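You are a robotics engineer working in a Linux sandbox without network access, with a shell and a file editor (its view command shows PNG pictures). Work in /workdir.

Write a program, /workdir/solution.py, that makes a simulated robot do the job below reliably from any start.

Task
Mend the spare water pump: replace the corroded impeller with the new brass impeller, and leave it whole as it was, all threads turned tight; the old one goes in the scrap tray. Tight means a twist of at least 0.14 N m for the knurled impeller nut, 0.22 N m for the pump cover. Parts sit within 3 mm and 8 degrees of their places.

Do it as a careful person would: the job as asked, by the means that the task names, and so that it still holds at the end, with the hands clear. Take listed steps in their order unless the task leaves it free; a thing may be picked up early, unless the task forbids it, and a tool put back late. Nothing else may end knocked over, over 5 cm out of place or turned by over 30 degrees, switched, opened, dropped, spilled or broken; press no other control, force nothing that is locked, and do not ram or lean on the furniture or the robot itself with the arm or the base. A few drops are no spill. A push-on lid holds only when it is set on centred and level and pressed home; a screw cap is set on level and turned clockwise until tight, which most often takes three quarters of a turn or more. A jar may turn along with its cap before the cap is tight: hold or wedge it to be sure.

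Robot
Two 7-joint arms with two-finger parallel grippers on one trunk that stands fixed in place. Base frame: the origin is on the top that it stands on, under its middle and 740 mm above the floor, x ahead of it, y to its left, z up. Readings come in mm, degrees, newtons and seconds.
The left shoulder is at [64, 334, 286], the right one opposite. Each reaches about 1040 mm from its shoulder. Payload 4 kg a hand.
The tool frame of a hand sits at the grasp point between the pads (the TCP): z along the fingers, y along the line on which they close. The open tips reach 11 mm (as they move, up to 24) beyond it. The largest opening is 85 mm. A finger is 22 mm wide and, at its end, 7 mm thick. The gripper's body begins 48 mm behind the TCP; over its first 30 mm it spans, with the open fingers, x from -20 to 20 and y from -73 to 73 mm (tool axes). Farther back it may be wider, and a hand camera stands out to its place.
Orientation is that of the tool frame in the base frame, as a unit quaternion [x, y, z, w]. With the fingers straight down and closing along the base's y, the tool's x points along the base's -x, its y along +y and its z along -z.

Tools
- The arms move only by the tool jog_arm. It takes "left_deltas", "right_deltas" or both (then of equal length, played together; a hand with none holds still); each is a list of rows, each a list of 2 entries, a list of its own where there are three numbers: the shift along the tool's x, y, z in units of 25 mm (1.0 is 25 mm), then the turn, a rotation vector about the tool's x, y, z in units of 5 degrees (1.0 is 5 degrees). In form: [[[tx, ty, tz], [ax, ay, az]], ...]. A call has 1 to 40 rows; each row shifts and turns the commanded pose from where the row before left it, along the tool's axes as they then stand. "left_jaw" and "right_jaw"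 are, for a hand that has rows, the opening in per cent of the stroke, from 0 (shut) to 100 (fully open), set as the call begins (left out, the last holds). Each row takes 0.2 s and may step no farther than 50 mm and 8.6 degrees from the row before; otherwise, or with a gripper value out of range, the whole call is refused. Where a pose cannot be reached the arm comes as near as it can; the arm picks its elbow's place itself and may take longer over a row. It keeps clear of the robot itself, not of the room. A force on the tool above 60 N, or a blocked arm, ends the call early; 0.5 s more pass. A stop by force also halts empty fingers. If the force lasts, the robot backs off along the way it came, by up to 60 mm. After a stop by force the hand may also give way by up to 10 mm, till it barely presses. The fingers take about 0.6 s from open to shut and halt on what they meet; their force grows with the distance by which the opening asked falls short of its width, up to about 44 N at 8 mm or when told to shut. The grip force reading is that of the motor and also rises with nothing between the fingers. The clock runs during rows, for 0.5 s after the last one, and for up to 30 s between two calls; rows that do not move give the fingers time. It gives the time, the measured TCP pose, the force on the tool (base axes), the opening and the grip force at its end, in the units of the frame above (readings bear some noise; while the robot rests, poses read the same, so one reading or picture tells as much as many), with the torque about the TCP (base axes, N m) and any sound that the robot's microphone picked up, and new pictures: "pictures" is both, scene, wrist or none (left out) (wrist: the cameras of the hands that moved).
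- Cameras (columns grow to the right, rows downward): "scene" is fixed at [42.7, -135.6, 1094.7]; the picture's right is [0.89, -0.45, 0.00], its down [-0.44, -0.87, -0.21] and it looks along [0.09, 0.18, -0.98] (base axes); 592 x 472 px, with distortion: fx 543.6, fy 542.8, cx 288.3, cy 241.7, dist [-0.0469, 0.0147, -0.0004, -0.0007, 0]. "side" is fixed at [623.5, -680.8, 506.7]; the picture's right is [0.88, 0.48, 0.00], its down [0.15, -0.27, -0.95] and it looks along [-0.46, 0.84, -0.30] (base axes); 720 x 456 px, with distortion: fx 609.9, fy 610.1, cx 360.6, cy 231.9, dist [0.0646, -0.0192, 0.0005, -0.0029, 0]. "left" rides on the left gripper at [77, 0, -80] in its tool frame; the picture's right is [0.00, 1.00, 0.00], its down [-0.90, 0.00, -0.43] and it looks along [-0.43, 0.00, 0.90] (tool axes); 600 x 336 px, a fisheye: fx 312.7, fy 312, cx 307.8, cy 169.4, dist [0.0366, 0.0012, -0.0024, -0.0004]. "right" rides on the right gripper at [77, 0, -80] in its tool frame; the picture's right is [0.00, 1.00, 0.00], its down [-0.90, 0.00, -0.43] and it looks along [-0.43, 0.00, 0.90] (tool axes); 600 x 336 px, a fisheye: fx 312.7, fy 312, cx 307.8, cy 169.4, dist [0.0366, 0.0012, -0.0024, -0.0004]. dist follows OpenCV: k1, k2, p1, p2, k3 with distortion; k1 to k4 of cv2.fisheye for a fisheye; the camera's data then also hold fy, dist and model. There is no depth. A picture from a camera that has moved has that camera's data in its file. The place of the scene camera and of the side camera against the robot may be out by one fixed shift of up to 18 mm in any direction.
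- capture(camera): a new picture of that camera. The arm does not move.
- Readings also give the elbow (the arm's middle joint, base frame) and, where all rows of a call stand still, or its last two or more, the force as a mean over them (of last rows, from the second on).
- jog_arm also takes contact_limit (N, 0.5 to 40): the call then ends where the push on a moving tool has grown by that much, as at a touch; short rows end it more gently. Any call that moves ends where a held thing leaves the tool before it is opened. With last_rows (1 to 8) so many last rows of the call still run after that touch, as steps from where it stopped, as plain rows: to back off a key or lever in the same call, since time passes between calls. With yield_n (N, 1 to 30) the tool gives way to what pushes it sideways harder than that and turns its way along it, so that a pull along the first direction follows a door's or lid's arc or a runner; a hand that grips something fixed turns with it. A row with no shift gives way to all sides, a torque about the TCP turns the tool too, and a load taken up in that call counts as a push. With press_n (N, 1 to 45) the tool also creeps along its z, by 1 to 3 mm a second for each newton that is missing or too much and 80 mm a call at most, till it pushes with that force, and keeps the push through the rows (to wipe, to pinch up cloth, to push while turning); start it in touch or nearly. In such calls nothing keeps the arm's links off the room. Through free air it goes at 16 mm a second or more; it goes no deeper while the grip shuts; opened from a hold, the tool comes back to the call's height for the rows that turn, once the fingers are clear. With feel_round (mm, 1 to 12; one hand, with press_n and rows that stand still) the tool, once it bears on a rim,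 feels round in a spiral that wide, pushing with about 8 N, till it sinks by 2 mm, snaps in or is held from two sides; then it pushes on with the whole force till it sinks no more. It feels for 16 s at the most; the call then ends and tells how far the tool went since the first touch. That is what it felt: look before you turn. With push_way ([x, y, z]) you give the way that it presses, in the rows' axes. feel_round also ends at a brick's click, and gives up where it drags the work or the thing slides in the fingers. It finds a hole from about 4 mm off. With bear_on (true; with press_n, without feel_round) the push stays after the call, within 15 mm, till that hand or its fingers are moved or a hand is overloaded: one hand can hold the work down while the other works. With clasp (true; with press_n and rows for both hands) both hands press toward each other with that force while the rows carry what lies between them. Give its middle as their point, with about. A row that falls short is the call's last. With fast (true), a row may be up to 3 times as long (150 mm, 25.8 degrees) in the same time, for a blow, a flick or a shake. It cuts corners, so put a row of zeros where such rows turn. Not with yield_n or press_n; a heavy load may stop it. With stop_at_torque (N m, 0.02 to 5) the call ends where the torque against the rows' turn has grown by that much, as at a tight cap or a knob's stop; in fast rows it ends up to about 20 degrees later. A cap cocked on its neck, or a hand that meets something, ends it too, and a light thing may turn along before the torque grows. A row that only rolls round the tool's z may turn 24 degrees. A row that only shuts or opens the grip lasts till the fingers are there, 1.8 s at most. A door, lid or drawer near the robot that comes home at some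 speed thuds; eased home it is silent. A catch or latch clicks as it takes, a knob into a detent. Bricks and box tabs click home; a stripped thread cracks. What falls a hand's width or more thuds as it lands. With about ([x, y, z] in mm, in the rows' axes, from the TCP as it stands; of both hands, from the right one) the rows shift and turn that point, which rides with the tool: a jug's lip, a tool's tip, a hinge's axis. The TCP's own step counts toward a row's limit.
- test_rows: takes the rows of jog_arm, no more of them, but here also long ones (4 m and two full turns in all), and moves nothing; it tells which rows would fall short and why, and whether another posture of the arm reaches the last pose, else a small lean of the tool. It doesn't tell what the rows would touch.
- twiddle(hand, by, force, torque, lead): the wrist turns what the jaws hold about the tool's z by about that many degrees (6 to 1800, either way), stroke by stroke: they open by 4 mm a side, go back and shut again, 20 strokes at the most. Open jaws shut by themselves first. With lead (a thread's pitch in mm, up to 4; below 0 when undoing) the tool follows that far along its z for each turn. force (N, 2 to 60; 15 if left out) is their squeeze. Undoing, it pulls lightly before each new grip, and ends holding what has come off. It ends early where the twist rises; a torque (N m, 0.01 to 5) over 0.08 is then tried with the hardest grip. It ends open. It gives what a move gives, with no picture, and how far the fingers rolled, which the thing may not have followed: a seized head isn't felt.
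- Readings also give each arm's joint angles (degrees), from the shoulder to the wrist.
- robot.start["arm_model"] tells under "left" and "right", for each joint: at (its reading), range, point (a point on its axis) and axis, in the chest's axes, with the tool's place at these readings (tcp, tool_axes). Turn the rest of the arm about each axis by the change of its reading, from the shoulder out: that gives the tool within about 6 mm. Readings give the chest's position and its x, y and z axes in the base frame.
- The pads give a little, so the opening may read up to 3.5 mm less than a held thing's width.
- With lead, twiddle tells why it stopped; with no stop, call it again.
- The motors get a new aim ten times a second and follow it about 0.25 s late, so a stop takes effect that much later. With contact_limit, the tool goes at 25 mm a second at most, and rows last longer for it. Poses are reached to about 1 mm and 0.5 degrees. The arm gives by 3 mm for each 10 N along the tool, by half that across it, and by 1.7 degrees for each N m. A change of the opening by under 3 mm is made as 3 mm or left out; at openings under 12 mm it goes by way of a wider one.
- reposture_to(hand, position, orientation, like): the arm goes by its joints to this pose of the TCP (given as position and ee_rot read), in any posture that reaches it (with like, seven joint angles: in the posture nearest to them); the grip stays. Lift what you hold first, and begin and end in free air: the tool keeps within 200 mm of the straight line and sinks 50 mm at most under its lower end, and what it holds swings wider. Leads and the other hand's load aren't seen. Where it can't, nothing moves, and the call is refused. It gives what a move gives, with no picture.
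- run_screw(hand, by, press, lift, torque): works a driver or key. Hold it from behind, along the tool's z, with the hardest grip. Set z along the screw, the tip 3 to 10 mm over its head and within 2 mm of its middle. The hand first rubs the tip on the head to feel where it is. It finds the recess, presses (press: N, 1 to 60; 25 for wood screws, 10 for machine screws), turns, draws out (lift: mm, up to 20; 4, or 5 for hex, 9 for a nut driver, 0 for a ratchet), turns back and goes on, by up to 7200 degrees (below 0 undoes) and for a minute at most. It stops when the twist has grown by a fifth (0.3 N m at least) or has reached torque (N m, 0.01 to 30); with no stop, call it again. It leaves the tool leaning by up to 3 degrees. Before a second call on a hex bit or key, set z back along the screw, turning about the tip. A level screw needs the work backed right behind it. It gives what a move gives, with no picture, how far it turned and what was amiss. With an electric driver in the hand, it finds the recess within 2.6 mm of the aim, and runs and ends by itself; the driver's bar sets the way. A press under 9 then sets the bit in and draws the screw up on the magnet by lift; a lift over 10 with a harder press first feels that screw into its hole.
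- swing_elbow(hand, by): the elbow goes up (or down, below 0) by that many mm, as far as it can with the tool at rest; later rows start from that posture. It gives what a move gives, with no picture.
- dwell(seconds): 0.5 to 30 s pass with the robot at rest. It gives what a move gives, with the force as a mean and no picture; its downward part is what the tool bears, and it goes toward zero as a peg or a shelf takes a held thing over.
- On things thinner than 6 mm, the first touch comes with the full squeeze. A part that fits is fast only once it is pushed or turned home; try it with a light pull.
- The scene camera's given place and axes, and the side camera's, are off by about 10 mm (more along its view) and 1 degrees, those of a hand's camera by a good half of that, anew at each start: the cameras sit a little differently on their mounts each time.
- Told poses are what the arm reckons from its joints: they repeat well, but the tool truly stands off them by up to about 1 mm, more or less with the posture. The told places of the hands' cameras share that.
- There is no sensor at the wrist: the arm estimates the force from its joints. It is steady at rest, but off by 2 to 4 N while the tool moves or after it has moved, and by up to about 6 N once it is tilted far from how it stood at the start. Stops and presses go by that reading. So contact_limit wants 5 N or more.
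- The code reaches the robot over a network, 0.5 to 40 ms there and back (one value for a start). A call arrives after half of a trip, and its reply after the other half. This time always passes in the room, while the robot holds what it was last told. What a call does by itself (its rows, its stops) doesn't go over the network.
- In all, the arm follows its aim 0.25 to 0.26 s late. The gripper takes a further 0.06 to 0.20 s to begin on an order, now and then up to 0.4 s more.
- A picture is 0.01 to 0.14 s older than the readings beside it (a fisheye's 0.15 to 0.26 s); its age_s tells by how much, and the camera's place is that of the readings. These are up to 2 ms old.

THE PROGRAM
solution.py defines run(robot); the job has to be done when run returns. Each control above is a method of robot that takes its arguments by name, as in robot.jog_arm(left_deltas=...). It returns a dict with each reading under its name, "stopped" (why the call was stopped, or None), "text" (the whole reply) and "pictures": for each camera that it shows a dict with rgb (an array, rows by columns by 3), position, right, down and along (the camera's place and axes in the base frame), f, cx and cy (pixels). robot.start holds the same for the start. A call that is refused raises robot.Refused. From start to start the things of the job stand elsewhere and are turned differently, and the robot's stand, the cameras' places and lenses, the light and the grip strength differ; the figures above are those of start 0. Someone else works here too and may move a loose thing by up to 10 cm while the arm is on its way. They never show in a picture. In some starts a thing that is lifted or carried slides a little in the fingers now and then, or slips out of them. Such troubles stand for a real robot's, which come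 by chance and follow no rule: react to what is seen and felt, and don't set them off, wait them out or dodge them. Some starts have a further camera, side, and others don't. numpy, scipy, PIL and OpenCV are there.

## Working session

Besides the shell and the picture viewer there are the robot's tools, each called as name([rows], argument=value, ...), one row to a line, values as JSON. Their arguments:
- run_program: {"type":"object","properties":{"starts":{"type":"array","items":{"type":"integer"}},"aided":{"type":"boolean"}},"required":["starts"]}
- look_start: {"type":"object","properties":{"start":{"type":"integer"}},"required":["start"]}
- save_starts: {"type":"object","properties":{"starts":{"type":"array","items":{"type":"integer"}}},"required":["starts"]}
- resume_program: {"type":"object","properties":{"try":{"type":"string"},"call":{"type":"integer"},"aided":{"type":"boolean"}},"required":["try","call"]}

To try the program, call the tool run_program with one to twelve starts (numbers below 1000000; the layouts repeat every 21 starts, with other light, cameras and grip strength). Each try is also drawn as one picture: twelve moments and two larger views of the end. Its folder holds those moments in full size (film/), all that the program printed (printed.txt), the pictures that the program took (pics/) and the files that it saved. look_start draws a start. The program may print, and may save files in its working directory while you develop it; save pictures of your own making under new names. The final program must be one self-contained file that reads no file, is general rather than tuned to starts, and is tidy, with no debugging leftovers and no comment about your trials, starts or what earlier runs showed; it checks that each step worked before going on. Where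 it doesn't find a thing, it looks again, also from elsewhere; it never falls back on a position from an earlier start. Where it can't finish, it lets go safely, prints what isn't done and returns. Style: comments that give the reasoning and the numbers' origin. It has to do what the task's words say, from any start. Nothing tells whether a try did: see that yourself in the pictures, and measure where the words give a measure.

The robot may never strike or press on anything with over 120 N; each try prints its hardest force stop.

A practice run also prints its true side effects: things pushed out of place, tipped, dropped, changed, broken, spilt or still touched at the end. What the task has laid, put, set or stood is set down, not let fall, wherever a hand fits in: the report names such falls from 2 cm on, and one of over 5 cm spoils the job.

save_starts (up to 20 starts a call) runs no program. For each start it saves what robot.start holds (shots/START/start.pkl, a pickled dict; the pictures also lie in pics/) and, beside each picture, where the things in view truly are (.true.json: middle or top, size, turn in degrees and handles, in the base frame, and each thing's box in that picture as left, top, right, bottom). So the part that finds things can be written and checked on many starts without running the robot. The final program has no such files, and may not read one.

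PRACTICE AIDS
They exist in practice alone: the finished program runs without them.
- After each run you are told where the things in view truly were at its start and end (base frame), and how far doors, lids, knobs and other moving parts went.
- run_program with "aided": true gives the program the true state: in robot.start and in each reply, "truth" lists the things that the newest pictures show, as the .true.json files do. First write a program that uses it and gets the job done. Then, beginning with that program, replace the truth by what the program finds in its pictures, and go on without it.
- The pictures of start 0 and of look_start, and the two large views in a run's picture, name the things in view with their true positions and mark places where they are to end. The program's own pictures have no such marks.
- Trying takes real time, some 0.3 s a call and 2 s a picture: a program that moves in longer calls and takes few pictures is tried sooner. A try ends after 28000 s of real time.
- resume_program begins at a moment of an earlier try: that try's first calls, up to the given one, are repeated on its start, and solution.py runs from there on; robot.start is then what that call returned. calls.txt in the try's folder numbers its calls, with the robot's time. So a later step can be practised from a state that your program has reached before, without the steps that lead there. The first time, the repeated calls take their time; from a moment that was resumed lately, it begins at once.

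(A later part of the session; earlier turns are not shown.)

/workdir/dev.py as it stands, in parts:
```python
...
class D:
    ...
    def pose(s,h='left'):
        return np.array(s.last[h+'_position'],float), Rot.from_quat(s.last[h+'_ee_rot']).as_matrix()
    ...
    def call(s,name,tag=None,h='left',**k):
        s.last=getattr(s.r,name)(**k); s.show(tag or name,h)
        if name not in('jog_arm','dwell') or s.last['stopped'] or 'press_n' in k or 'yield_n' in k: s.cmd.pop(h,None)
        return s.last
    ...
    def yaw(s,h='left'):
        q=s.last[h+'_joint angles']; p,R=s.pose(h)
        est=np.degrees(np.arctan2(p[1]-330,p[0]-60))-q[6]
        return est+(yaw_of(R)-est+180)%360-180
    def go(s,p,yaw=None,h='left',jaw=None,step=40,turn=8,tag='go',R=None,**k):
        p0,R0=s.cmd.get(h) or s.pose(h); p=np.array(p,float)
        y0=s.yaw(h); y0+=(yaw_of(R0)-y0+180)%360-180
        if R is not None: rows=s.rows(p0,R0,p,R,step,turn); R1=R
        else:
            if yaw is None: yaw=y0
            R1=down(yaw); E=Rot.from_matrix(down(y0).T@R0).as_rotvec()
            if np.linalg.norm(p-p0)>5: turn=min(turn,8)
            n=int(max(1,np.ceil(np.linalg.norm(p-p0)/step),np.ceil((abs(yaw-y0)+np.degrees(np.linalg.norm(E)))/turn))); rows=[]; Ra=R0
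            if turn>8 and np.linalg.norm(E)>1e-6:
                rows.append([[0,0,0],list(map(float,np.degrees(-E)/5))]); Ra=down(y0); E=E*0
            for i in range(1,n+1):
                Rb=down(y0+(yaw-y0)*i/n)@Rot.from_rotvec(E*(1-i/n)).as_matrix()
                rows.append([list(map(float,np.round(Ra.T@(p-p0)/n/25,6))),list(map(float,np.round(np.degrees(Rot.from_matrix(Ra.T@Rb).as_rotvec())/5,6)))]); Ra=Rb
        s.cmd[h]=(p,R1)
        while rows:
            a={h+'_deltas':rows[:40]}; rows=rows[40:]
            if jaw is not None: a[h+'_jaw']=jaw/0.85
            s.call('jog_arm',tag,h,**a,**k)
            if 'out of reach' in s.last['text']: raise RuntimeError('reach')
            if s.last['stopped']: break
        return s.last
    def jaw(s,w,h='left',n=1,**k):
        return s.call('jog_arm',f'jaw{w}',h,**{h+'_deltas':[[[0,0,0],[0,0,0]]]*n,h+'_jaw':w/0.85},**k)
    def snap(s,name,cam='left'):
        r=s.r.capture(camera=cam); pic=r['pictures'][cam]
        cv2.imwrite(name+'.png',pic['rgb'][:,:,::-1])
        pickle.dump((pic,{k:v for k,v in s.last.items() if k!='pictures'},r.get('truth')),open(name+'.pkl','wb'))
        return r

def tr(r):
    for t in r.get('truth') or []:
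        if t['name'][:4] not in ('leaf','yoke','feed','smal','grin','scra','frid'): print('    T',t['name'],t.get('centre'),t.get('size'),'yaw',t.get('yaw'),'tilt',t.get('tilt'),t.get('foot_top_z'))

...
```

```bash
cd /workdir; R=$(ls -d runs/*|tail -1); tail -1 $R/calls.txt; grep "jaw0\|stop=s\|heard\|T new" $R/printed.txt | cut -c1-150 | head -8; grep -A2 ==== $R/printed.txt | grep -v "^--" | cut -c1-130 | awk 'NR%3!=2'
```

```text
248 335.6 s jog_arm
[jaw0] t=302.2 p=[264.1 -29.3  36. ] yaw=78.2 tilt=0.23 F=[0.2, 0.1, 1.1] T=[-0.03, 0.22, 0.1] w=23.0 g=43.9 q7=-95.5 stop=
    T new brass impeller [264.0, -33.0, 12.0] [52.0, 52.0, 24.0] yaw 65.0 tilt 0 [0.0, 24.0]
[jaw0] t=306.3 p=[261.6 -31.8  36.4] yaw=-15.9 tilt=0.32 F=[1.6, 0.7, -1.1] T=[-0.09, 0.2, 0.05] w=23.7 g=43.7 q7=-38.7 stop=
    T new brass impeller [264.0, -33.0, 12.0] [52.0, 52.0, 24.0] yaw 65.0 tilt 0 [0.0, 24.0]
    T new brass impeller [263.0, -33.0, 190.0] [52.0, 52.0, 24.0] yaw 65.0 tilt 0 [178.0, 202.0]
[go] t=314.6 p=[ 151.2 -129.8  185.4] yaw=0.2 tilt=0.32 F=[-0.9, -0.1, 1.6] T=[0.06, -0.2, 0.03] w=22.1 g=43.4 q7=-75.3 stop=stopped in row 6 (left ha
[go] t=317.8 p=[ 149.7 -130.4  186.6] yaw=-0.3 tilt=0.23 F=[0.9, 1.2, 1.5] T=[0.04, -0.03, -0.01] w=22.1 g=44.3 q7=-74.9 stop=stopped in row 5 (left h
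[go] t=321.3 p=[ 151.1 -129.7  185.5] yaw=0.3 tilt=0.34 F=[1.7, -0.2, 1.4] T=[-0.13, -0.19, 0.04] w=22.1 g=44.0 q7=-75.6 stop=stopped in row 6 (left h
===== 0 0 0
[go] t=314.6 p=[ 151.2 -129.8  185.4] yaw=0.2 tilt=0.32 F=[-0.9, -0.1, 1.6] T=[0.06, -0.2, 0.03] w=22.1 g=43.4 q7=-75.3 stop=stopp
===== 0.8 0 0
[go] t=317.8 p=[ 149.7 -130.4  186.6] yaw=-0.3 tilt=0.23 F=[0.9, 1.2, 1.5] T=[0.04, -0.03, -0.01] w=22.1 g=44.3 q7=-74.9 stop=stop
===== 0 0.8 0
[go] t=321.3 p=[ 151.1 -129.7  185.5] yaw=0.3 tilt=0.34 F=[1.7, -0.2, 1.4] T=[-0.13, -0.19, 0.04] w=22.1 g=44.0 q7=-75.6 stop=stop
===== 0 0 4
[go] t=324.5 p=[ 148.9 -129.4  187. ] yaw=3.9 tilt=0.36 F=[1.1, 0.3, 1.3] T=[-0.02, 0.24, 0.05] w=22.1 g=44.0 q7=-78.7 stop=stoppe
===== 1.5 0 0
[go] t=327.9 p=[ 151.6 -129.7  185.4] yaw=-0.1 tilt=0.34 F=[-0.8, 1.4, 0.9] T=[-0.09, -0.01, 0.07] w=22.1 g=43.4 q7=-74.6 stop=sto
===== 0 0 8
[go] t=331.4 p=[ 150.5 -129.9  185.4] yaw=8.1 tilt=0.26 F=[1.5, 0.7, 1.3] T=[0.04, 0.39, 0.12] w=22.1 g=43.4 q7=-82.6 stop=stopped
===== 2 2 0
[go] t=334.9 p=[ 151.6 -128.8  186. ] yaw=-0.3 tilt=0.34 F=[-0.5, 0.4, 1.9] T=[-0.17, 0.06, -0.09] w=22.1 g=43.4 q7=-75.1 stop=sto
```

```bash
cd /workdir
python3 - <<'E'
s=open('dev.py').read()
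s=s.replace("""            if s.last['stopped']: break
        return s.last
    def jaw""","""            if s.last['stopped']:
                if "row's line" in s.last['stopped'] and np.linalg.norm(p-p0)>0.1:
                    u=(p-p0)/np.linalg.norm(p-p0); s.cmd[h]=(p0+u*((s.pose(h)[0]-p0)@u),R1)
                break
        return s.last
    def jaw""")
open('dev.py','w').write(s)
E
cat > solution.py <<'E'
import sys,os; sys.path.insert(0,'/workdir')
from dev import *
def run(robot):
    d=D(robot); C=np.array([150,-130,0.]); N=np.array([263.5,-31,0.])
    d.go(N+[0,0,55],88.5+9,jaw=40); d.go(N+[0,0,36],step=10); d.jaw(0); tr(d.snap('a0')); d.jaw(40)
    d.go(N+[0,0,36],-1.5+9,turn=20); d.jaw(0); tr(d.snap('a1'))
    d.go(N+[0,0,60]); d.go(N+[0,0,215]); tr(d.snap('a2')); d.go(C+[0,0,215],22.5); d.snap('a3')
    d.go(C+[0,0,192],step=10)
    for i in range(2): d.call('dwell',seconds=0.5)
    for i in range(3): d.call('jog_arm','still',left_deltas=[[[0,0,0],[0,0,0]]])
    for i in range(4):
        d.go(d.cmd['left'][0]+(C+[0,0,192]-d.pose()[0]),tag='fix')
    d.cmd['left']=(C+[0,0,192],d.cmd['left'][1])
    for dx,dy,dyaw in ((0,0,0),(0.8,0,0),(0,0.8,0),(0,0,4),(-1.5,0,0),(0,0,8),(2,2,0)):
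        print('=====',dx,dy,dyaw)
        d.go(C+[dx,dy,191],22.5+dyaw,step=10)
        d.go(C+[dx,dy,180],22.5+dyaw,step=2,contact_limit=8)
        d.go(C+[0,0,191],step=10)
    tr(d.snap('a4'))
E
```

```text
(no output)
```

resume_program(try="011_start0", call=214, aided=true)

```text
start 0: the program ran to its end; ended at 341 s after 45 calls; force stops 0; side effects: none; picture: runs/013_start0/film.png
truly, at the start (base frame, mm): new brass impeller middle [262.0, -32.0, 12.0], turned 66.0 degrees; pump cover middle [150.0, -130.0, 169.0], turned 90.0 degrees; scrap tray top [130.0, 60.0, 4.0], turned 0.0 degrees
truly, at the end (base frame, mm): new brass impeller middle [263.0, -31.0, 12.0], turned 76.0 degrees; diffuser ring middle [290.0, -160.0, 15.0], turned 90.0 degrees; knurled impeller nut middle [311.0, -93.0, 7.0], turned 157.0 degrees; pump cover middle [283.0, -272.0, 29.0], turned 0.0 degrees; corroded impeller middle [130.0, 60.0, 16.0], turned 90.0 degrees; scrap tray top [130.0, 60.0, 4.0], turned 0.0 degrees; scrap tray middle [130.0, 60.0, 11.0], turned 90.0 degrees; yoke middle [145.0, 236.0, 19.0], turned 90.0 degrees; leaflet middle [-198.0, 131.0, 133.0], turned 100.0 degrees
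.3 p=[ 150.4 -130.4  190.9] yaw=22.5 tilt=0.16 F=[0.2, 2.0, -1.0] T=[-0.25, -0.05, 0.0] w=0.0 g=31.4 q7=-92.3 stop=
===== 0 0 4
[go] t=329.0 p=[ 150.2 -130.5  191.2] yaw=26.5 tilt=0.16 F=[0.2, 1.3, -1.3] T=[-0.05, -0.06, -0.08] w=0.0 g=31.5 q7=-95.9 stop=
[go] t=330.7 p=[ 150.1 -130.   186.9] yaw=26.3 tilt=0.16 F=[-0.4, 1.1, 0.6] T=[-0.05, -0.04, 0.01] w=0.0 g=32.3 q7=-95.8 stop=stopped in row 6 (left hand): the force on the tool changed by as much as was asked; the c
[go] t=331.4 p=[ 150.1 -130.3  191.6] yaw=26.3 tilt=0.16 F=[-0.6, 1.1, -0.4] T=[-0.25, -0.07, -0.01] w=0.0 g=31.4 q7=-95.9 stop=
===== -1.5 0 0
[go] t=332.1 p=[ 149.  -130.4  191.4] yaw=22.6 tilt=0.26 F=[-0.3, 0.2, -1.1] T=[-0.1, -0.09, 0.0] w=0.0 g=31.8 q7=-92.8 stop=
[go] t=333.8 p=[ 148.9 -130.   186.8] yaw=22.7 tilt=0.16 F=[0.2, 1.3, 1.3] T=[-0.26, 0.05, 0.04] w=0.0 g=31.6 q7=-92.7 stop=stopped in row 6 (left hand): the force on the tool changed by as much as was asked; the c
[go] t=334.5 p=[ 150.5 -129.6  191.4] yaw=22.7 tilt=0.26 F=[-0.3, 1.6, -0.6] T=[-0.27, -0.16, 0.01] w=0.0 g=31.9 q7=-92.6 stop=
===== 0 0 8
[go] t=335.2 p=[ 150.3 -129.8  191.3] yaw=30.7 tilt=0.26 F=[-0.7, 1.2, 0.0] T=[-0.18, -0.08, 0.05] w=0.0 g=31.9 q7=-99.8 stop=
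[go] t=336.9 p=[ 150.4 -129.7  187. ] yaw=30.7 tilt=0.23 F=[-0.6, 3.6, 2.5] T=[-0.32, -0.12, 0.0] w=0.0 g=31.4 q7=-99.6 stop=stopped in row 6 (left hand): the force on the tool changed by as much as was asked; the c
[go] t=337.6 p=[ 150.4 -129.9  191.2] yaw=30.7 tilt=0.26 F=[-0.1, 0.6, -1.8] T=[0.01, -0.06, 0.03] w=0.0 g=31.7 q7=-99.7 stop=
===== 2 2 0
[go] t=338.4 p=[ 152.2 -127.7  190.7] yaw=22.4 tilt=0.16 F=[0.2, 1.5, 0.6] T=[-0.28, 0.1, 0.01] w=0.0 g=31.5 q7=-92.3 stop=
[go] t=340.0 p=[ 152.4 -128.2  186.9] yaw=22.5 tilt=0.16 F=[-1.1, 0.5, 2.4] T=[-0.03, -0.09, -0.05] w=0.0 g=31.5 q7=-92.3 stop=stopped in row 6 (left hand): the force on the tool changed by as much as was asked; the c
[go] t=340.7 p=[ 150.2 -130.5  191.3] yaw=22.5 tilt=0.16 F=[1.2, 2.6, -1.1] T=[-0.41, 0.04, 0.0] w=0.0 g=31.2 q7=-92.7 stop=
    T new brass impeller [263.0, -31.0, 12.0] [52.0, 52.0, 24.0] yaw 76.0 tilt 0 [0.0, 24.0]
    T diffuser ring [290.0, -160.0, 15.0] [70.0, 70.0, 30.0] yaw 90.0 tilt 0 [0.0, 30.0]
    T knurled impeller nut [311.0, -93.0, 7.0] [22.0, 22.0, 14.0] yaw 157.0 tilt 0 [0.0, 14.0]
    T pump cover [283.0, -272.0, 29.0] [94.0, 94.0, 58.0] yaw 0.0 tilt 0 [0.0, 58.0]
    T corroded impeller [130.0, 60.0, 16.0] [52.0, 52.0, 24.0] yaw 90.0 tilt 0 [4.0, 28.0]
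```

```bash
cd /workdir; R=$(ls -d runs/*|tail -1); tail -1 $R/calls.txt; grep "jaw0\|heard\|T new\|fix\|still\|dwell" $R/printed.txt | cut -c1-130 ; grep -A2 ==== $R/printed.txt | grep -v "^--" | cut -c1-130 | head -9
```

```text
259 340.8 s capture
[jaw0] t=302.8 p=[263.3 -31.2  35.7] yaw=97.4 tilt=0.16 F=[-0.5, 0.7, 0.0] T=[-0.07, -0.04, 0.17] w=22.4 g=43.7 q7=-111.2 stop=
    T new brass impeller [264.0, -31.0, 12.0] [52.0, 52.0, 24.0] yaw 77.0 tilt 1 [0.0, 25.0]
[jaw0] t=307.4 p=[262.9 -30.3  35.4] yaw=7.7 tilt=0.34 F=[0.4, -1.4, 1.0] T=[0.12, 0.0, 0.05] w=22.4 g=43.8 q7=-55.6 stop=
    T new brass impeller [263.0, -30.0, 12.0] [52.0, 52.0, 24.0] yaw 76.0 tilt 0 [0.0, 24.0]
    T new brass impeller [263.0, -31.0, 12.0] [52.0, 52.0, 24.0] yaw 76.0 tilt 0 [0.0, 24.0]
[dwell] t=312.9 p=[ 149.6 -130.2  191.7] yaw=22.4 tilt=0.16 F=[0.2, 1.8, 0.5] T=[-0.24, 0.19, 0.24] w=0.0 g=31.5 q7=-92.2 stop=
[dwell] t=313.9 p=[ 149.6 -130.2  191.7] yaw=22.4 tilt=0.16 F=[0.3, 1.8, 0.5] T=[-0.24, 0.2, 0.23] w=0.0 g=31.6 q7=-92.2 stop=
[still] t=314.6 p=[ 149.6 -130.2  191.7] yaw=22.5 tilt=0.16 F=[0.2, 1.8, 0.5] T=[-0.25, 0.19, 0.21] w=0.0 g=31.8 q7=-92.3 stop=
[still] t=315.4 p=[ 149.6 -130.2  191.7] yaw=22.5 tilt=0.16 F=[0.2, 1.8, 0.5] T=[-0.23, 0.2, 0.23] w=0.0 g=31.6 q7=-92.2 stop=
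[still] t=316.1 p=[ 149.6 -130.2  191.7] yaw=22.4 tilt=0.16 F=[0.2, 1.8, 0.5] T=[-0.26, 0.17, 0.24] w=0.0 g=31.8 q7=-92.2 stop=
[fix] t=316.8 p=[ 149.6 -130.2  191.7] yaw=22.5 tilt=0.16 F=[0.3, 1.8, 0.5] T=[-0.25, 0.19, 0.21] w=0.0 g=31.6 q7=-92.2 stop=
[fix] t=317.5 p=[ 150.4 -129.4  192.6] yaw=22.5 tilt=0.16 F=[1.0, 1.4, -0.5] T=[-0.16, 0.27, 0.19] w=0.0 g=31.8 q7=-92.2 stop=
[fix] t=318.2 p=[ 149.8 -130.3  191.6] yaw=22.4 tilt=0.16 F=[-0.9, 2.0, 0.1] T=[-0.22, -0.01, 0.15] w=0.0 g=31.7 q7=-92.3 stop=
[fix] t=319.0 p=[ 149.8 -130.3  191.7] yaw=22.5 tilt=0.16 F=[-0.8, 2.0, 0.2] T=[-0.21, 0.01, 0.17] w=0.0 g=31.2 q7=-92.2 stop=
    T new brass impeller [263.0, -31.0, 12.0] [52.0, 52.0, 24.0] yaw 76.0 tilt 0 [0.0, 24.0]
===== 0 0 0
[go] t=319.7 p=[ 149.9 -130.3  191.7] yaw=22.5 tilt=0.16 F=[-0.8, 2.0, 0.1] T=[-0.23, 0.0, 0.19] w=0.0 g=31.8 q7=-92.2 stop=
[go] t=321.4 p=[ 149.9 -130.2  187. ] yaw=22.5 tilt=0.11 F=[-0.7, 2.0, 2.1] T=[-0.1, 0.02, 0.16] w=0.0 g=32.2 q7=-92.2 stop=stoppe
===== 0.8 0 0
[go] t=322.9 p=[ 151.4 -129.8  191.1] yaw=22.5 tilt=0.16 F=[-0.3, 0.7, 0.5] T=[-0.06, 0.03, 0.2] w=0.0 g=31.7 q7=-92.1 stop=
[go] t=324.5 p=[ 151.3 -130.5  187.1] yaw=22.4 tilt=0.11 F=[1.0, 0.4, 2.1] T=[0.02, 0.27, 0.17] w=0.0 g=30.9 q7=-92.1 stop=stopped
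===== 0 0.8 0
[go] t=326.0 p=[ 149.9 -129.1  190.6] yaw=22.4 tilt=0.16 F=[-0.4, 0.2, -0.4] T=[0.17, -0.07, 0.07] w=0.0 g=31.2 q7=-92.3 stop=
[go] t=327.6 p=[ 150.1 -129.3  186.9] yaw=22.5 tilt=0.11 F=[0.1, 1.1, 2.5] T=[-0.02, 0.09, 0.07] w=0.0 g=31.7 q7=-92.2 stop=stoppe
```

```bash
cd /workdir; R=$(ls -d runs/*|tail -1); grep -v "    T [dkpc]" $R/printed.txt | sed -n 7,14p | cut -c1-220
```

```text
[jaw0] t=307.4 p=[262.9 -30.3  35.4] yaw=7.7 tilt=0.34 F=[0.4, -1.4, 1.0] T=[0.12, 0.0, 0.05] w=22.4 g=43.8 q7=-55.6 stop=
    T new brass impeller [263.0, -30.0, 12.0] [52.0, 52.0, 24.0] yaw 76.0 tilt 0 [0.0, 24.0]
[go] t=308.2 p=[262.7 -30.1  59.7] yaw=7.8 tilt=0.34 F=[1.2, 1.1, -0.4] T=[-0.22, 0.14, 0.16] w=22.4 g=0.0 q7=-56.5 stop=
[go] t=308.8 p=[262.9 -30.2  71. ] yaw=7.7 tilt=0.23 F=[-1.6, -0.3, 0.9] T=[0.02, -0.18, 0.05] w=0.0 g=31.5 q7=-56.9 stop=stopped in row 1 (left hand): the held thing left the tool; the commanded pose is now the 
    T new brass impeller [263.0, -31.0, 12.0] [52.0, 52.0, 24.0] yaw 76.0 tilt 0 [0.0, 24.0]
[go] t=310.7 p=[ 149.5 -130.5  214.9] yaw=22.5 tilt=0.26 F=[2.0, 0.8, -0.1] T=[-0.32, 0.25, 0.12] w=0.0 g=31.2 q7=-92.9 stop=
[go] t=311.9 p=[ 149.6 -130.3  191.7] yaw=22.5 tilt=0.16 F=[0.3, 1.8, 0.4] T=[-0.24, 0.19, 0.23] w=0.0 g=31.5 q7=-92.3 stop=
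[dwell] t=312.9 p=[ 149.6 -130.2  191.7] yaw=22.4 tilt=0.16 F=[0.2, 1.8, 0.5] T=[-0.24, 0.19, 0.24] w=0.0 g=31.5 q7=-92.2 stop=
```

```bash
cd /workdir
python3 - <<'E'
s=open('solution.py').read()
s=s.replace("""    d.go(N+[0,0,60]); d.go(N+[0,0,215]); tr(d.snap('a2')); d.go(C+[0,0,215],22.5); d.snap('a3')
""","""    for i in range(4):
        d.go(N+[0,0,45],step=3); d.go(N+[0,0,60],step=5);d.go(N+[0,0,70],step=5)
        if d.last['left_width']>20 and d.last['left_finger_force']>30: break
        d.jaw(40); d.go(N+[0,0,36],step=10); d.jaw(0)
    d.go(N+[0,0,215]); tr(d.snap('a2')); d.go(C+[0,0,215],22.5); d.snap('a3')
    assert d.last['left_width']>20
""")
a=s.index("    for i in range(2): d.call"); b=s.index("    for dx,dy")
s=s[:a]+s[b:]
open('solution.py','w').write(s)
E
```

```text
(no output)
```

resume_program(try="011_start0", call=214, aided=true)

```text
start 0: the program ran to its end; ended at 339 s after 38 calls; force stops 0; side effects: wp impeller is still touched; picture: runs/014_start0/film.png
truly, at the start (base frame, mm): new brass impeller middle [262.0, -32.0, 12.0], turned 66.0 degrees; pump cover middle [150.0, -130.0, 169.0], turned 90.0 degrees; scrap tray top [130.0, 60.0, 4.0], turned 0.0 degrees
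truly, at the end (base frame, mm): new brass impeller middle [149.0, -130.0, 167.0], turned 91.0 degrees; diffuser ring middle [290.0, -160.0, 15.0], turned 90.0 degrees; knurled impeller nut middle [311.0, -93.0, 7.0], turned 157.0 degrees; pump cover middle [283.0, -272.0, 29.0], turned 0.0 degrees; corroded impeller middle [130.0, 60.0, 16.0], turned 90.0 degrees; scrap tray top [130.0, 60.0, 4.0], turned 0.0 degrees; scrap tray middle [130.0, 60.0, 11.0], turned 90.0 degrees; yoke middle [145.0, 236.0, 19.0], turned 90.0 degrees; leaflet middle [-198.0, 131.0, 133.0], turned 100.0 degrees
-0.02, -0.13, 0.11] w=22.4 g=43.5 q7=-93.5 stop=
[go] t=325.6 p=[ 149.5 -130.3  190.2] yaw=22.6 tilt=0.36 F=[-1.3, 0.8, -1.8] T=[-0.06, -0.17, -0.02] w=22.4 g=44.2 q7=-93.7 stop=
===== 0 0 4
[go] t=326.5 p=[ 149.2 -129.5  189.6] yaw=26.6 tilt=0.47 F=[-0.9, 0.7, -0.5] T=[0.06, -0.19, -0.13] w=22.4 g=43.8 q7=-97.2 stop=
[go] t=328.3 p=[ 150.3 -129.4  185. ] yaw=26.5 tilt=0.47 F=[-0.3, 1.2, 1.1] T=[-0.05, -0.19, 0.03] w=22.4 g=43.5 q7=-97.0 stop=stopped in row 6 (left hand): the force on the tool changed by as much as was asked; the c
[go] t=329.1 p=[ 149.  -129.8  190.8] yaw=26.5 tilt=0.47 F=[0.2, 1.0, -2.8] T=[0.0, -0.06, -0.11] w=22.4 g=44.0 q7=-97.3 stop=
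===== -1.5 0 0
[go] t=329.8 p=[ 148.1 -130.2  191.3] yaw=22.5 tilt=0.36 F=[-0.3, 0.5, -2.3] T=[-0.13, -0.16, 0.06] w=22.4 g=44.0 q7=-93.9 stop=
[go] t=331.4 p=[ 148.1 -129.8  187. ] yaw=22.6 tilt=0.36 F=[1.4, -0.5, 2.3] T=[0.02, 0.24, 0.06] w=22.4 g=43.8 q7=-93.9 stop=stopped in row 5 (left hand): the force on the tool changed by as much as was asked; the c
[go] t=332.1 p=[ 149.3 -130.4  191.1] yaw=22.6 tilt=0.26 F=[-1.2, -0.5, -0.8] T=[-0.03, -0.13, 0.05] w=22.4 g=43.6 q7=-93.8 stop=
===== 0 0 8
[go] t=332.8 p=[ 149.6 -130.3  190.4] yaw=30.4 tilt=0.36 F=[-0.2, 0.1, -1.2] T=[-0.18, 0.02, 0.09] w=22.4 g=44.1 q7=-100.7 stop=
[go] t=334.5 p=[ 149.9 -130.2  185.8] yaw=30.4 tilt=0.36 F=[0.0, -0.1, 0.4] T=[-0.17, 0.07, -0.03] w=22.4 g=43.5 q7=-100.6 stop=stopped in row 6 (left hand): the force on the tool changed by as much as was asked; the c
[go] t=335.2 p=[ 149.9 -130.3  191.4] yaw=30.4 tilt=0.34 F=[-0.5, 0.4, -1.2] T=[-0.13, 0.02, -0.01] w=22.4 g=44.1 q7=-100.7 stop=
===== 2 2 0
[go] t=336.1 p=[ 152.1 -128.3  191.1] yaw=22.6 tilt=0.36 F=[-0.4, 1.8, -0.9] T=[-0.17, -0.04, 0.0] w=22.4 g=43.1 q7=-93.7 stop=
[go] t=337.8 p=[ 151.1 -128.9  180.8] yaw=22.6 tilt=0.26 F=[-1.0, -1.8, 0.6] T=[-0.13, -0.03, 0.08] w=22.4 g=44.4 q7=-93.4 stop=
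[go] t=338.9 p=[ 149.4 -129.8  191.1] yaw=22.6 tilt=0.47 F=[-0.2, 0.8, -1.9] T=[-0.19, 0.0, -0.06] w=22.4 g=43.7 q7=-94.1 stop=
    T new brass impeller [149.0, -130.0, 167.0] [52.0, 52.0, 24.0] yaw 91.0 tilt 0 [155.0, 180.0]
    T diffuser ring [290.0, -160.0, 15.0] [70.0, 70.0, 30.0] yaw 90.0 tilt 0 [0.0, 30.0]
    T knurled impeller nut [311.0, -93.0, 7.0] [22.0, 22.0, 14.0] yaw 157.0 tilt 0 [0.0, 14.0]
    T pump cover [283.0, -272.0, 29.0] [94.0, 94.0, 58.0] yaw 0.0 tilt 0 [0.0, 58.0]
    T corroded impeller [130.0, 60.0, 16.0] [52.0, 52.0, 24.0] yaw 90.0 tilt 0 [4.0, 28.0]
```

```bash
cd /workdir; R=$(ls -d runs/*|tail -1); tail -1 $R/calls.txt; grep -v "    T [dkpc]" $R/printed.txt | sed -n 7,16p | cut -c1-130 ; grep -A2 ==== $R/printed.txt | grep -v "^--" | cut -c1-130 | head -9
```

```text
252 338.9 s capture
[jaw0] t=306.7 p=[263.4 -31.4  36. ] yaw=7.8 tilt=0.49 F=[0.5, 0.5, -0.6] T=[-0.03, 0.03, 0.09] w=22.4 g=44.2 q7=-55.8 stop=
    T new brass impeller [263.0, -32.0, 12.0] [52.0, 52.0, 24.0] yaw 76.0 tilt 0 [0.0, 24.0]
[go] t=308.0 p=[263.2 -30.9  44.7] yaw=7.8 tilt=0.49 F=[-0.3, 2.0, -1.8] T=[-0.44, -0.01, 0.07] w=22.4 g=43.8 q7=-56.1 stop=
[go] t=309.1 p=[263.4 -31.3  60.2] yaw=7.8 tilt=0.49 F=[0.3, -0.1, -2.1] T=[-0.05, 0.1, 0.11] w=22.4 g=43.6 q7=-56.7 stop=
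[go] t=310.1 p=[263.  -31.3  69.7] yaw=7.8 tilt=0.57 F=[0.0, 0.6, -2.1] T=[-0.14, 0.0, 0.0] w=22.4 g=43.7 q7=-57.1 stop=
[go] t=312.1 p=[263.  -31.7 213.5] yaw=7.8 tilt=0.49 F=[-0.5, 0.1, -0.9] T=[0.1, -0.1, 0.21] w=22.4 g=44.2 q7=-62.3 stop=
    T new brass impeller [262.0, -32.0, 190.0] [52.0, 52.0, 24.0] yaw 76.0 tilt 0 [178.0, 202.0]
[go] t=314.2 p=[ 149.4 -129.5  213.8] yaw=22.6 tilt=0.36 F=[1.0, 0.7, -0.8] T=[-0.13, 0.18, 0.11] w=22.4 g=43.4 q7=-94.7 stop=
[go] t=315.6 p=[ 149.6 -129.5  190.5] yaw=22.6 tilt=0.36 F=[0.1, 1.2, 0.3] T=[-0.14, -0.1, 0.03] w=22.4 g=43.9 q7=-94.3 stop=
===== 0 0 0
===== 0 0 0
[go] t=316.3 p=[ 149.5 -129.5  189.2] yaw=22.6 tilt=0.36 F=[0.5, 1.9, 0.4] T=[-0.16, -0.02, 0.0] w=22.4 g=44.4 q7=-94.2 stop=
[go] t=318.0 p=[ 150.4 -129.6  178.5] yaw=22.6 tilt=0.36 F=[1.1, 0.8, 1.2] T=[0.0, 0.01, 0.06] w=22.4 g=44.3 q7=-93.9 stop=
===== 0.8 0 0
[go] t=319.6 p=[ 149.9 -129.9  189.8] yaw=22.6 tilt=0.36 F=[-0.6, 0.4, -2.1] T=[-0.11, 0.0, -0.07] w=22.4 g=43.9 q7=-94.2 stop=
[go] t=321.4 p=[ 150.6 -129.5  179. ] yaw=22.6 tilt=0.36 F=[0.0, 2.0, -0.5] T=[-0.2, 0.02, 0.1] w=22.4 g=43.8 q7=-94.0 stop=
===== 0 0.8 0
[go] t=323.0 p=[ 149.6 -129.4  189.4] yaw=22.6 tilt=0.36 F=[-0.5, 0.9, -0.3] T=[-0.21, -0.04, 0.11] w=22.4 g=43.8 q7=-93.6 stop=
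[go] t=324.7 p=[ 150.3 -128.9  179.7] yaw=22.6 tilt=0.46 F=[2.4, -0.6, 0.8] T=[-0.02, -0.13, 0.11] w=22.4 g=43.5 q7=-93.5 stop=
```

```bash
cd /workdir
cat > solution.py <<'E'
import sys,os; sys.path.insert(0,'/workdir')
from dev import *
def run(robot):
    d=D(robot); C=np.array([150,-130,0.]); N=np.array([311.3,-93,0.])
    d.go(C+[0,0,191],22); d.go(C+[0,0,155],step=3,contact_limit=8); d.jaw(38); d.go(C+[0,0,195],step=10); tr(d.snap('a0'))
    d.go(C+[0,0,215]); d.go(N+[0,0,215],-0.5); d.go(N+[0,0,60]); d.snap('a1'); d.go(N+[0,0,25],step=10); d.jaw(0); d.jaw(34); d.go(N+[0,0,25],89.5,turn=20); d.jaw(0); d.snap('a2')
    d.go(N+[0,0,40],step=5); d.go(N+[0,0,215]); d.go(C+[0,0,215]); tr(d.snap('a3')); d.go(C+[0,0,195],step=10)
    assert d.last['left_width']>18
    for dx,dy in ((3,0),(2,0),(0,1),(0,0)):
        print('=====',dx,dy)
        d.go(C+[dx,dy,193]); d.go(C+[dx,dy,178],step=2,contact_limit=6); tr(d.snap('a4'))
        if dx or dy: d.go(C+[dx,dy,193],step=5)
    z=d.pose()[0][2]-1; y=90
    for i in range(16):
        z-=0.5
        d.go(C+[0,0,z],-90,turn=15,stop_at_torque=0.25)
        if i<2 or d.last['stopped']: tr(d.snap('b'))
        if d.last['stopped']: break
        d.jaw(30); d.go(C+[0,0,z],90,turn=20); d.jaw(0)
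    y=d.yaw()
    for i in range(16):
        d.go(C+[0,0,z],y-3*(i+1),turn=3,tag='more')
        if i%3==2: tr(d.snap('b'))
E
```

```text
(no output)
```

resume_program(try="014_start0", call=252, aided=true)

```text
start 0: the program ran to its end; ended at 405 s after 68 calls; force stops 0; side effects: wp nut is still touched; picture: runs/015_start0/film.png
truly, at the start (base frame, mm): new brass impeller middle [262.0, -32.0, 12.0], turned 66.0 degrees; pump cover middle [150.0, -130.0, 169.0], turned 90.0 degrees; scrap tray top [130.0, 60.0, 4.0], turned 0.0 degrees
truly, at the end (base frame, mm): new brass impeller middle [150.0, -130.0, 140.0], turned 90.0 degrees; diffuser ring middle [290.0, -160.0, 15.0], turned 90.0 degrees; knurled impeller nut middle [150.0, -130.0, 164.0], turned 90.0 degrees; pump cover middle [283.0, -272.0, 29.0], turned 0.0 degrees; corroded impeller middle [130.0, 60.0, 16.0], turned 90.0 degrees; scrap tray top [130.0, 60.0, 4.0], turned 0.0 degrees; scrap tray middle [130.0, 60.0, 11.0], turned 90.0 degrees; yoke middle [145.0, 236.0, 19.0], turned 90.0 degrees; leaflet middle [-198.0, 131.0, 133.0], turned 100.0 degrees
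26 F=[-0.9, 0.2, 4.6] T=[-0.32, 0.13, 0.01] w=20.5 g=43.4 q7=-102.2 stop=
[more] t=400.3 p=[ 149.3 -130.3  185.6] yaw=44.0 tilt=0.26 F=[-2.2, -0.1, 5.3] T=[-0.19, 0.09, 0.01] w=20.5 g=44.1 q7=-99.7 stop=
    T new brass impeller [150.0, -130.0, 140.0] [52.0, 52.0, 24.0] yaw 90.0 tilt 0 [128.0, 152.0]
    T diffuser ring [290.0, -160.0, 15.0] [70.0, 70.0, 30.0] yaw 90.0 tilt 0 [0.0, 30.0]
    T knurled impeller nut [150.0, -130.0, 164.0] [22.0, 22.0, 14.0] yaw 111.0 tilt 0 [157.0, 171.0]
    T pump cover [283.0, -272.0, 29.0] [94.0, 94.0, 58.0] yaw 0.0 tilt 0 [0.0, 58.0]
    T corroded impeller [130.0, 60.0, 16.0] [52.0, 52.0, 24.0] yaw 90.0 tilt 0 [4.0, 28.0]
[more] t=401.1 p=[ 149.3 -130.2  185.6] yaw=41.2 tilt=0.26 F=[-1.9, 0.6, 6.9] T=[-0.15, 0.02, -0.03] w=20.5 g=43.7 q7=-97.2 stop=
[more] t=401.8 p=[ 149.3 -130.2  185.6] yaw=38.2 tilt=0.26 F=[-2.5, -2.3, 5.6] T=[0.28, 0.06, -0.02] w=20.5 g=43.3 q7=-94.7 stop=
[more] t=402.5 p=[ 149.3 -130.1  185.6] yaw=35.3 tilt=0.26 F=[-2.9, -0.2, 4.9] T=[0.07, 0.04, 0.09] w=20.5 g=43.0 q7=-92.2 stop=
    T new brass impeller [150.0, -130.0, 140.0] [52.0, 52.0, 24.0] yaw 90.0 tilt 0 [128.0, 152.0]
    T diffuser ring [290.0, -160.0, 15.0] [70.0, 70.0, 30.0] yaw 90.0 tilt 0 [0.0, 30.0]
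    T knurled impeller nut [150.0, -130.0, 164.0] [22.0, 22.0, 14.0] yaw 102.0 tilt 0 [157.0, 171.0]
    T pump cover [283.0, -272.0, 29.0] [94.0, 94.0, 58.0] yaw 0.0 tilt 0 [0.0, 58.0]
    T corroded impeller [130.0, 60.0, 16.0] [52.0, 52.0, 24.0] yaw 90.0 tilt 0 [4.0, 28.0]
[more] t=403.3 p=[ 149.3 -130.1  185.5] yaw=31.9 tilt=0.36 F=[-3.3, 1.4, 5.3] T=[-0.15, 0.03, 0.1] w=20.5 g=43.9 q7=-89.4 stop=
[more] t=404.0 p=[ 149.3 -130.1  185.5] yaw=29.0 tilt=0.23 F=[-1.2, 1.1, 4.4] T=[-0.19, 0.21, 0.04] w=20.5 g=43.1 q7=-87.0 stop=
[more] t=404.7 p=[ 149.3 -130.1  185.5] yaw=25.9 tilt=0.23 F=[-1.0, -0.3, 4.5] T=[-0.03, 0.34, 0.1] w=20.5 g=43.4 q7=-84.4 stop=
    T new brass impeller [150.0, -130.0, 140.0] [52.0, 52.0, 24.0] yaw 90.0 tilt 0 [128.0, 152.0]
    T diffuser ring [290.0, -160.0, 15.0] [70.0, 70.0, 30.0] yaw 90.0 tilt 0 [0.0, 30.0]
    T knurled impeller nut [150.0, -130.0, 164.0] [22.0, 22.0, 14.0] yaw 93.0 tilt 0 [157.0, 171.0]
    T pump cover [283.0, -272.0, 29.0] [94.0, 94.0, 58.0] yaw 0.0 tilt 0 [0.0, 58.0]
    T corroded impeller [130.0, 60.0, 16.0] [52.0, 52.0, 24.0] yaw 90.0 tilt 0 [4.0, 28.0]
[more] t=405.5 p=[ 149.3 -130.   185.5] yaw=23.3 tilt=0.23 F=[-2.9, 2.9, 3.6] T=[-0.28, -0.04, 0.07] w=20.5 g=43.9 q7=-82.2 stop=
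```

```bash
cd /workdir; R=$(ls -d runs/*|tail -1); tail -1 $R/calls.txt; grep -v "    T [dpc]" $R/printed.txt | grep "stop=s\|T k\|====\|jaw0\|heard\|more" | cut -c1-135 | sed 's/tilt=[0-9.]* //; s/\[22.0, 22.0, 14.0\]//'; grep "T new" $R/printed.txt | tail -1
```

```text
320 405.5 s jog_arm
[go] t=341.9 p=[ 150.  -130.1  185.2] yaw=22.0 F=[1.2, 0.8, -0.8] T=[-0.13, 0.09, -0.01] w=22.4 g=43.8 q7=-93.1 stop=stopped 
    T knurled impeller nut [311.0, -93.0, 7.0]  yaw 157.0 tilt 0 [0.0, 14.0]
[jaw0] t=350.3 p=[310.3 -93.8  24.3] yaw=-0.5 F=[0.2, 1.1, 3.1] T=[-0.49, -0.06, -0.01] w=20.5 g=43.4 q7=-49.7 stop=
[jaw0] t=354.8 p=[311.1 -92.9  24.2] yaw=89.4 F=[0.4, 0.4, 3.8] T=[-0.06, -0.21, 0.02] w=20.5 g=44.0 q7=-104.8 stop=
    T knurled impeller nut [150.0, -132.0, 197.0]  yaw 157.0 tilt 0 [190.0, 204.0]
===== 3 0
[go] t=363.7 p=[ 153.2 -130.5  187.3] yaw=89.4 F=[-0.8, 0.9, 2.8] T=[-0.05, 0.05, 0.01] w=20.5 g=43.9 q7=-132.2 stop=stopped 
    T knurled impeller nut [153.0, -132.0, 170.0]  yaw 157.0 tilt 0 [163.0, 177.0]
===== 2 0
[go] t=367.1 p=[ 152.4 -130.7  187.2] yaw=89.5 F=[0.4, 2.1, 0.3] T=[-0.29, 0.12, 0.11] w=20.5 g=43.9 q7=-132.4 stop=stopped i
    T knurled impeller nut [152.0, -132.0, 170.0]  yaw 157.0 tilt 0 [163.0, 177.0]
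===== 0 1
[go] t=370.6 p=[ 150.2 -129.7  185.8] yaw=89.4 F=[-1.3, 1.6, 0.0] T=[-0.02, -0.31, -0.02] w=20.5 g=43.3 q7=-132.5 stop=stoppe
    T knurled impeller nut [150.0, -131.0, 169.0]  yaw 157.0 tilt 0 [161.0, 176.0]
===== 0 0
[go] t=373.9 p=[ 149.8 -130.1  186.4] yaw=89.4 F=[1.0, 1.0, 2.3] T=[0.02, 0.16, 0.07] w=20.5 g=44.0 q7=-132.8 stop=stopped in
    T knurled impeller nut [150.0, -131.0, 169.0]  yaw 157.0 tilt 0 [162.0, 176.0]
    T knurled impeller nut [150.0, -130.0, 169.0]  yaw -22.0 tilt 0 [162.0, 176.0]
[jaw0] t=382.4 p=[ 150.  -130.2  185.7] yaw=90.2 F=[-0.5, 2.4, 0.8] T=[-0.13, 0.19, 0.08] w=20.5 g=43.5 q7=-132.4 stop=
    T knurled impeller nut [150.0, -130.0, 164.0]  yaw 157.0 tilt 0 [157.0, 172.0]
[jaw0] t=392.4 p=[ 149.9 -130.9  185.8] yaw=90.2 F=[-0.1, -0.1, -1.4] T=[0.06, 0.13, 0.02] w=20.5 g=43.9 q7=-133.0 stop=
[go] t=393.5 p=[ 149.6 -130.8  185.7] yaw=71.3 F=[-1.1, 1.3, 0.3] T=[-0.32, -0.16, -0.09] w=20.5 g=43.8 q7=-122.6 stop=stoppe
    T knurled impeller nut [150.0, -130.0, 164.0]  yaw 138.0 tilt 0 [157.0, 171.0]
[more] t=394.4 p=[ 149.6 -130.7  185.7] yaw=68.2 F=[-2.1, -1.7, 3.6] T=[0.08, -0.02, 0.08] w=20.5 g=43.9 q7=-120.0 stop=
[more] t=395.2 p=[ 149.6 -130.7  185.7] yaw=65.1 F=[-1.4, -0.1, 3.6] T=[-0.07, 0.11, 0.06] w=20.5 g=43.9 q7=-117.4 stop=
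[more] t=395.9 p=[ 149.5 -130.7  185.7] yaw=62.0 F=[-1.6, -0.2, 5.4] T=[-0.02, 0.1, 0.03] w=20.5 g=43.7 q7=-114.7 stop=
    T knurled impeller nut [150.0, -130.0, 164.0]  yaw 129.0 tilt 0 [157.0, 171.0]
[more] t=396.6 p=[ 149.5 -130.6  185.7] yaw=59.3 F=[-0.8, -0.7, 5.3] T=[0.04, 0.24, 0.05] w=20.5 g=43.6 q7=-112.6 stop=
[more] t=397.4 p=[ 149.5 -130.6  185.6] yaw=56.3 F=[-2.2, -0.1, 4.8] T=[-0.09, 0.1, 0.05] w=20.5 g=44.1 q7=-110.0 stop=
[more] t=398.1 p=[ 149.4 -130.6  185.6] yaw=53.4 F=[-1.2, -0.9, 3.9] T=[0.07, 0.08, 0.01] w=20.5 g=43.7 q7=-107.5 stop=
    T knurled impeller nut [150.0, -130.0, 164.0]  yaw 121.0 tilt 0 [157.0, 171.0]
[more] t=398.9 p=[ 149.4 -130.5  185.6] yaw=50.4 F=[-2.0, -0.4, 4.2] T=[-0.06, 0.0, 0.09] w=20.5 g=44.0 q7=-105.0 stop=
[more] t=399.6 p=[ 149.3 -130.3  185.6] yaw=47.1 F=[-0.9, 0.2, 4.6] T=[-0.32, 0.13, 0.01] w=20.5 g=43.4 q7=-102.2 stop=
[more] t=400.3 p=[ 149.3 -130.3  185.6] yaw=44.0 F=[-2.2, -0.1, 5.3] T=[-0.19, 0.09, 0.01] w=20.5 g=44.1 q7=-99.7 stop=
    T knurled impeller nut [150.0, -130.0, 164.0]  yaw 111.0 tilt 0 [157.0, 171.0]
[more] t=401.1 p=[ 149.3 -130.2  185.6] yaw=41.2 F=[-1.9, 0.6, 6.9] T=[-0.15, 0.02, -0.03] w=20.5 g=43.7 q7=-97.2 stop=
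[more] t=401.8 p=[ 149.3 -130.2  185.6] yaw=38.2 F=[-2.5, -2.3, 5.6] T=[0.28, 0.06, -0.02] w=20.5 g=43.3 q7=-94.7 stop=
[more] t=402.5 p=[ 149.3 -130.1  185.6] yaw=35.3 F=[-2.9, -0.2, 4.9] T=[0.07, 0.04, 0.09] w=20.5 g=43.0 q7=-92.2 stop=
    T knurled impeller nut [150.0, -130.0, 164.0]  yaw 102.0 tilt 0 [157.0, 171.0]
[more] t=403.3 p=[ 149.3 -130.1  185.5] yaw=31.9 F=[-3.3, 1.4, 5.3] T=[-0.15, 0.03, 0.1] w=20.5 g=43.9 q7=-89.4 stop=
[more] t=404.0 p=[ 149.3 -130.1  185.5] yaw=29.0 F=[-1.2, 1.1, 4.4] T=[-0.19, 0.21, 0.04] w=20.5 g=43.1 q7=-87.0 stop=
[more] t=404.7 p=[ 149.3 -130.1  185.5] yaw=25.9 F=[-1.0, -0.3, 4.5] T=[-0.03, 0.34, 0.1] w=20.5 g=43.4 q7=-84.4 stop=
    T knurled impeller nut [150.0, -130.0, 164.0]  yaw 93.0 tilt 0 [157.0, 171.0]
[more] t=405.5 p=[ 149.3 -130.   185.5] yaw=23.3 F=[-2.9, 2.9, 3.6] T=[-0.28, -0.04, 0.07] w=20.5 g=43.9 q7=-82.2 stop=
    T new brass impeller [150.0, -130.0, 140.0] [52.0, 52.0, 24.0] yaw 90.0 tilt 0 [128.0, 152.0]
```

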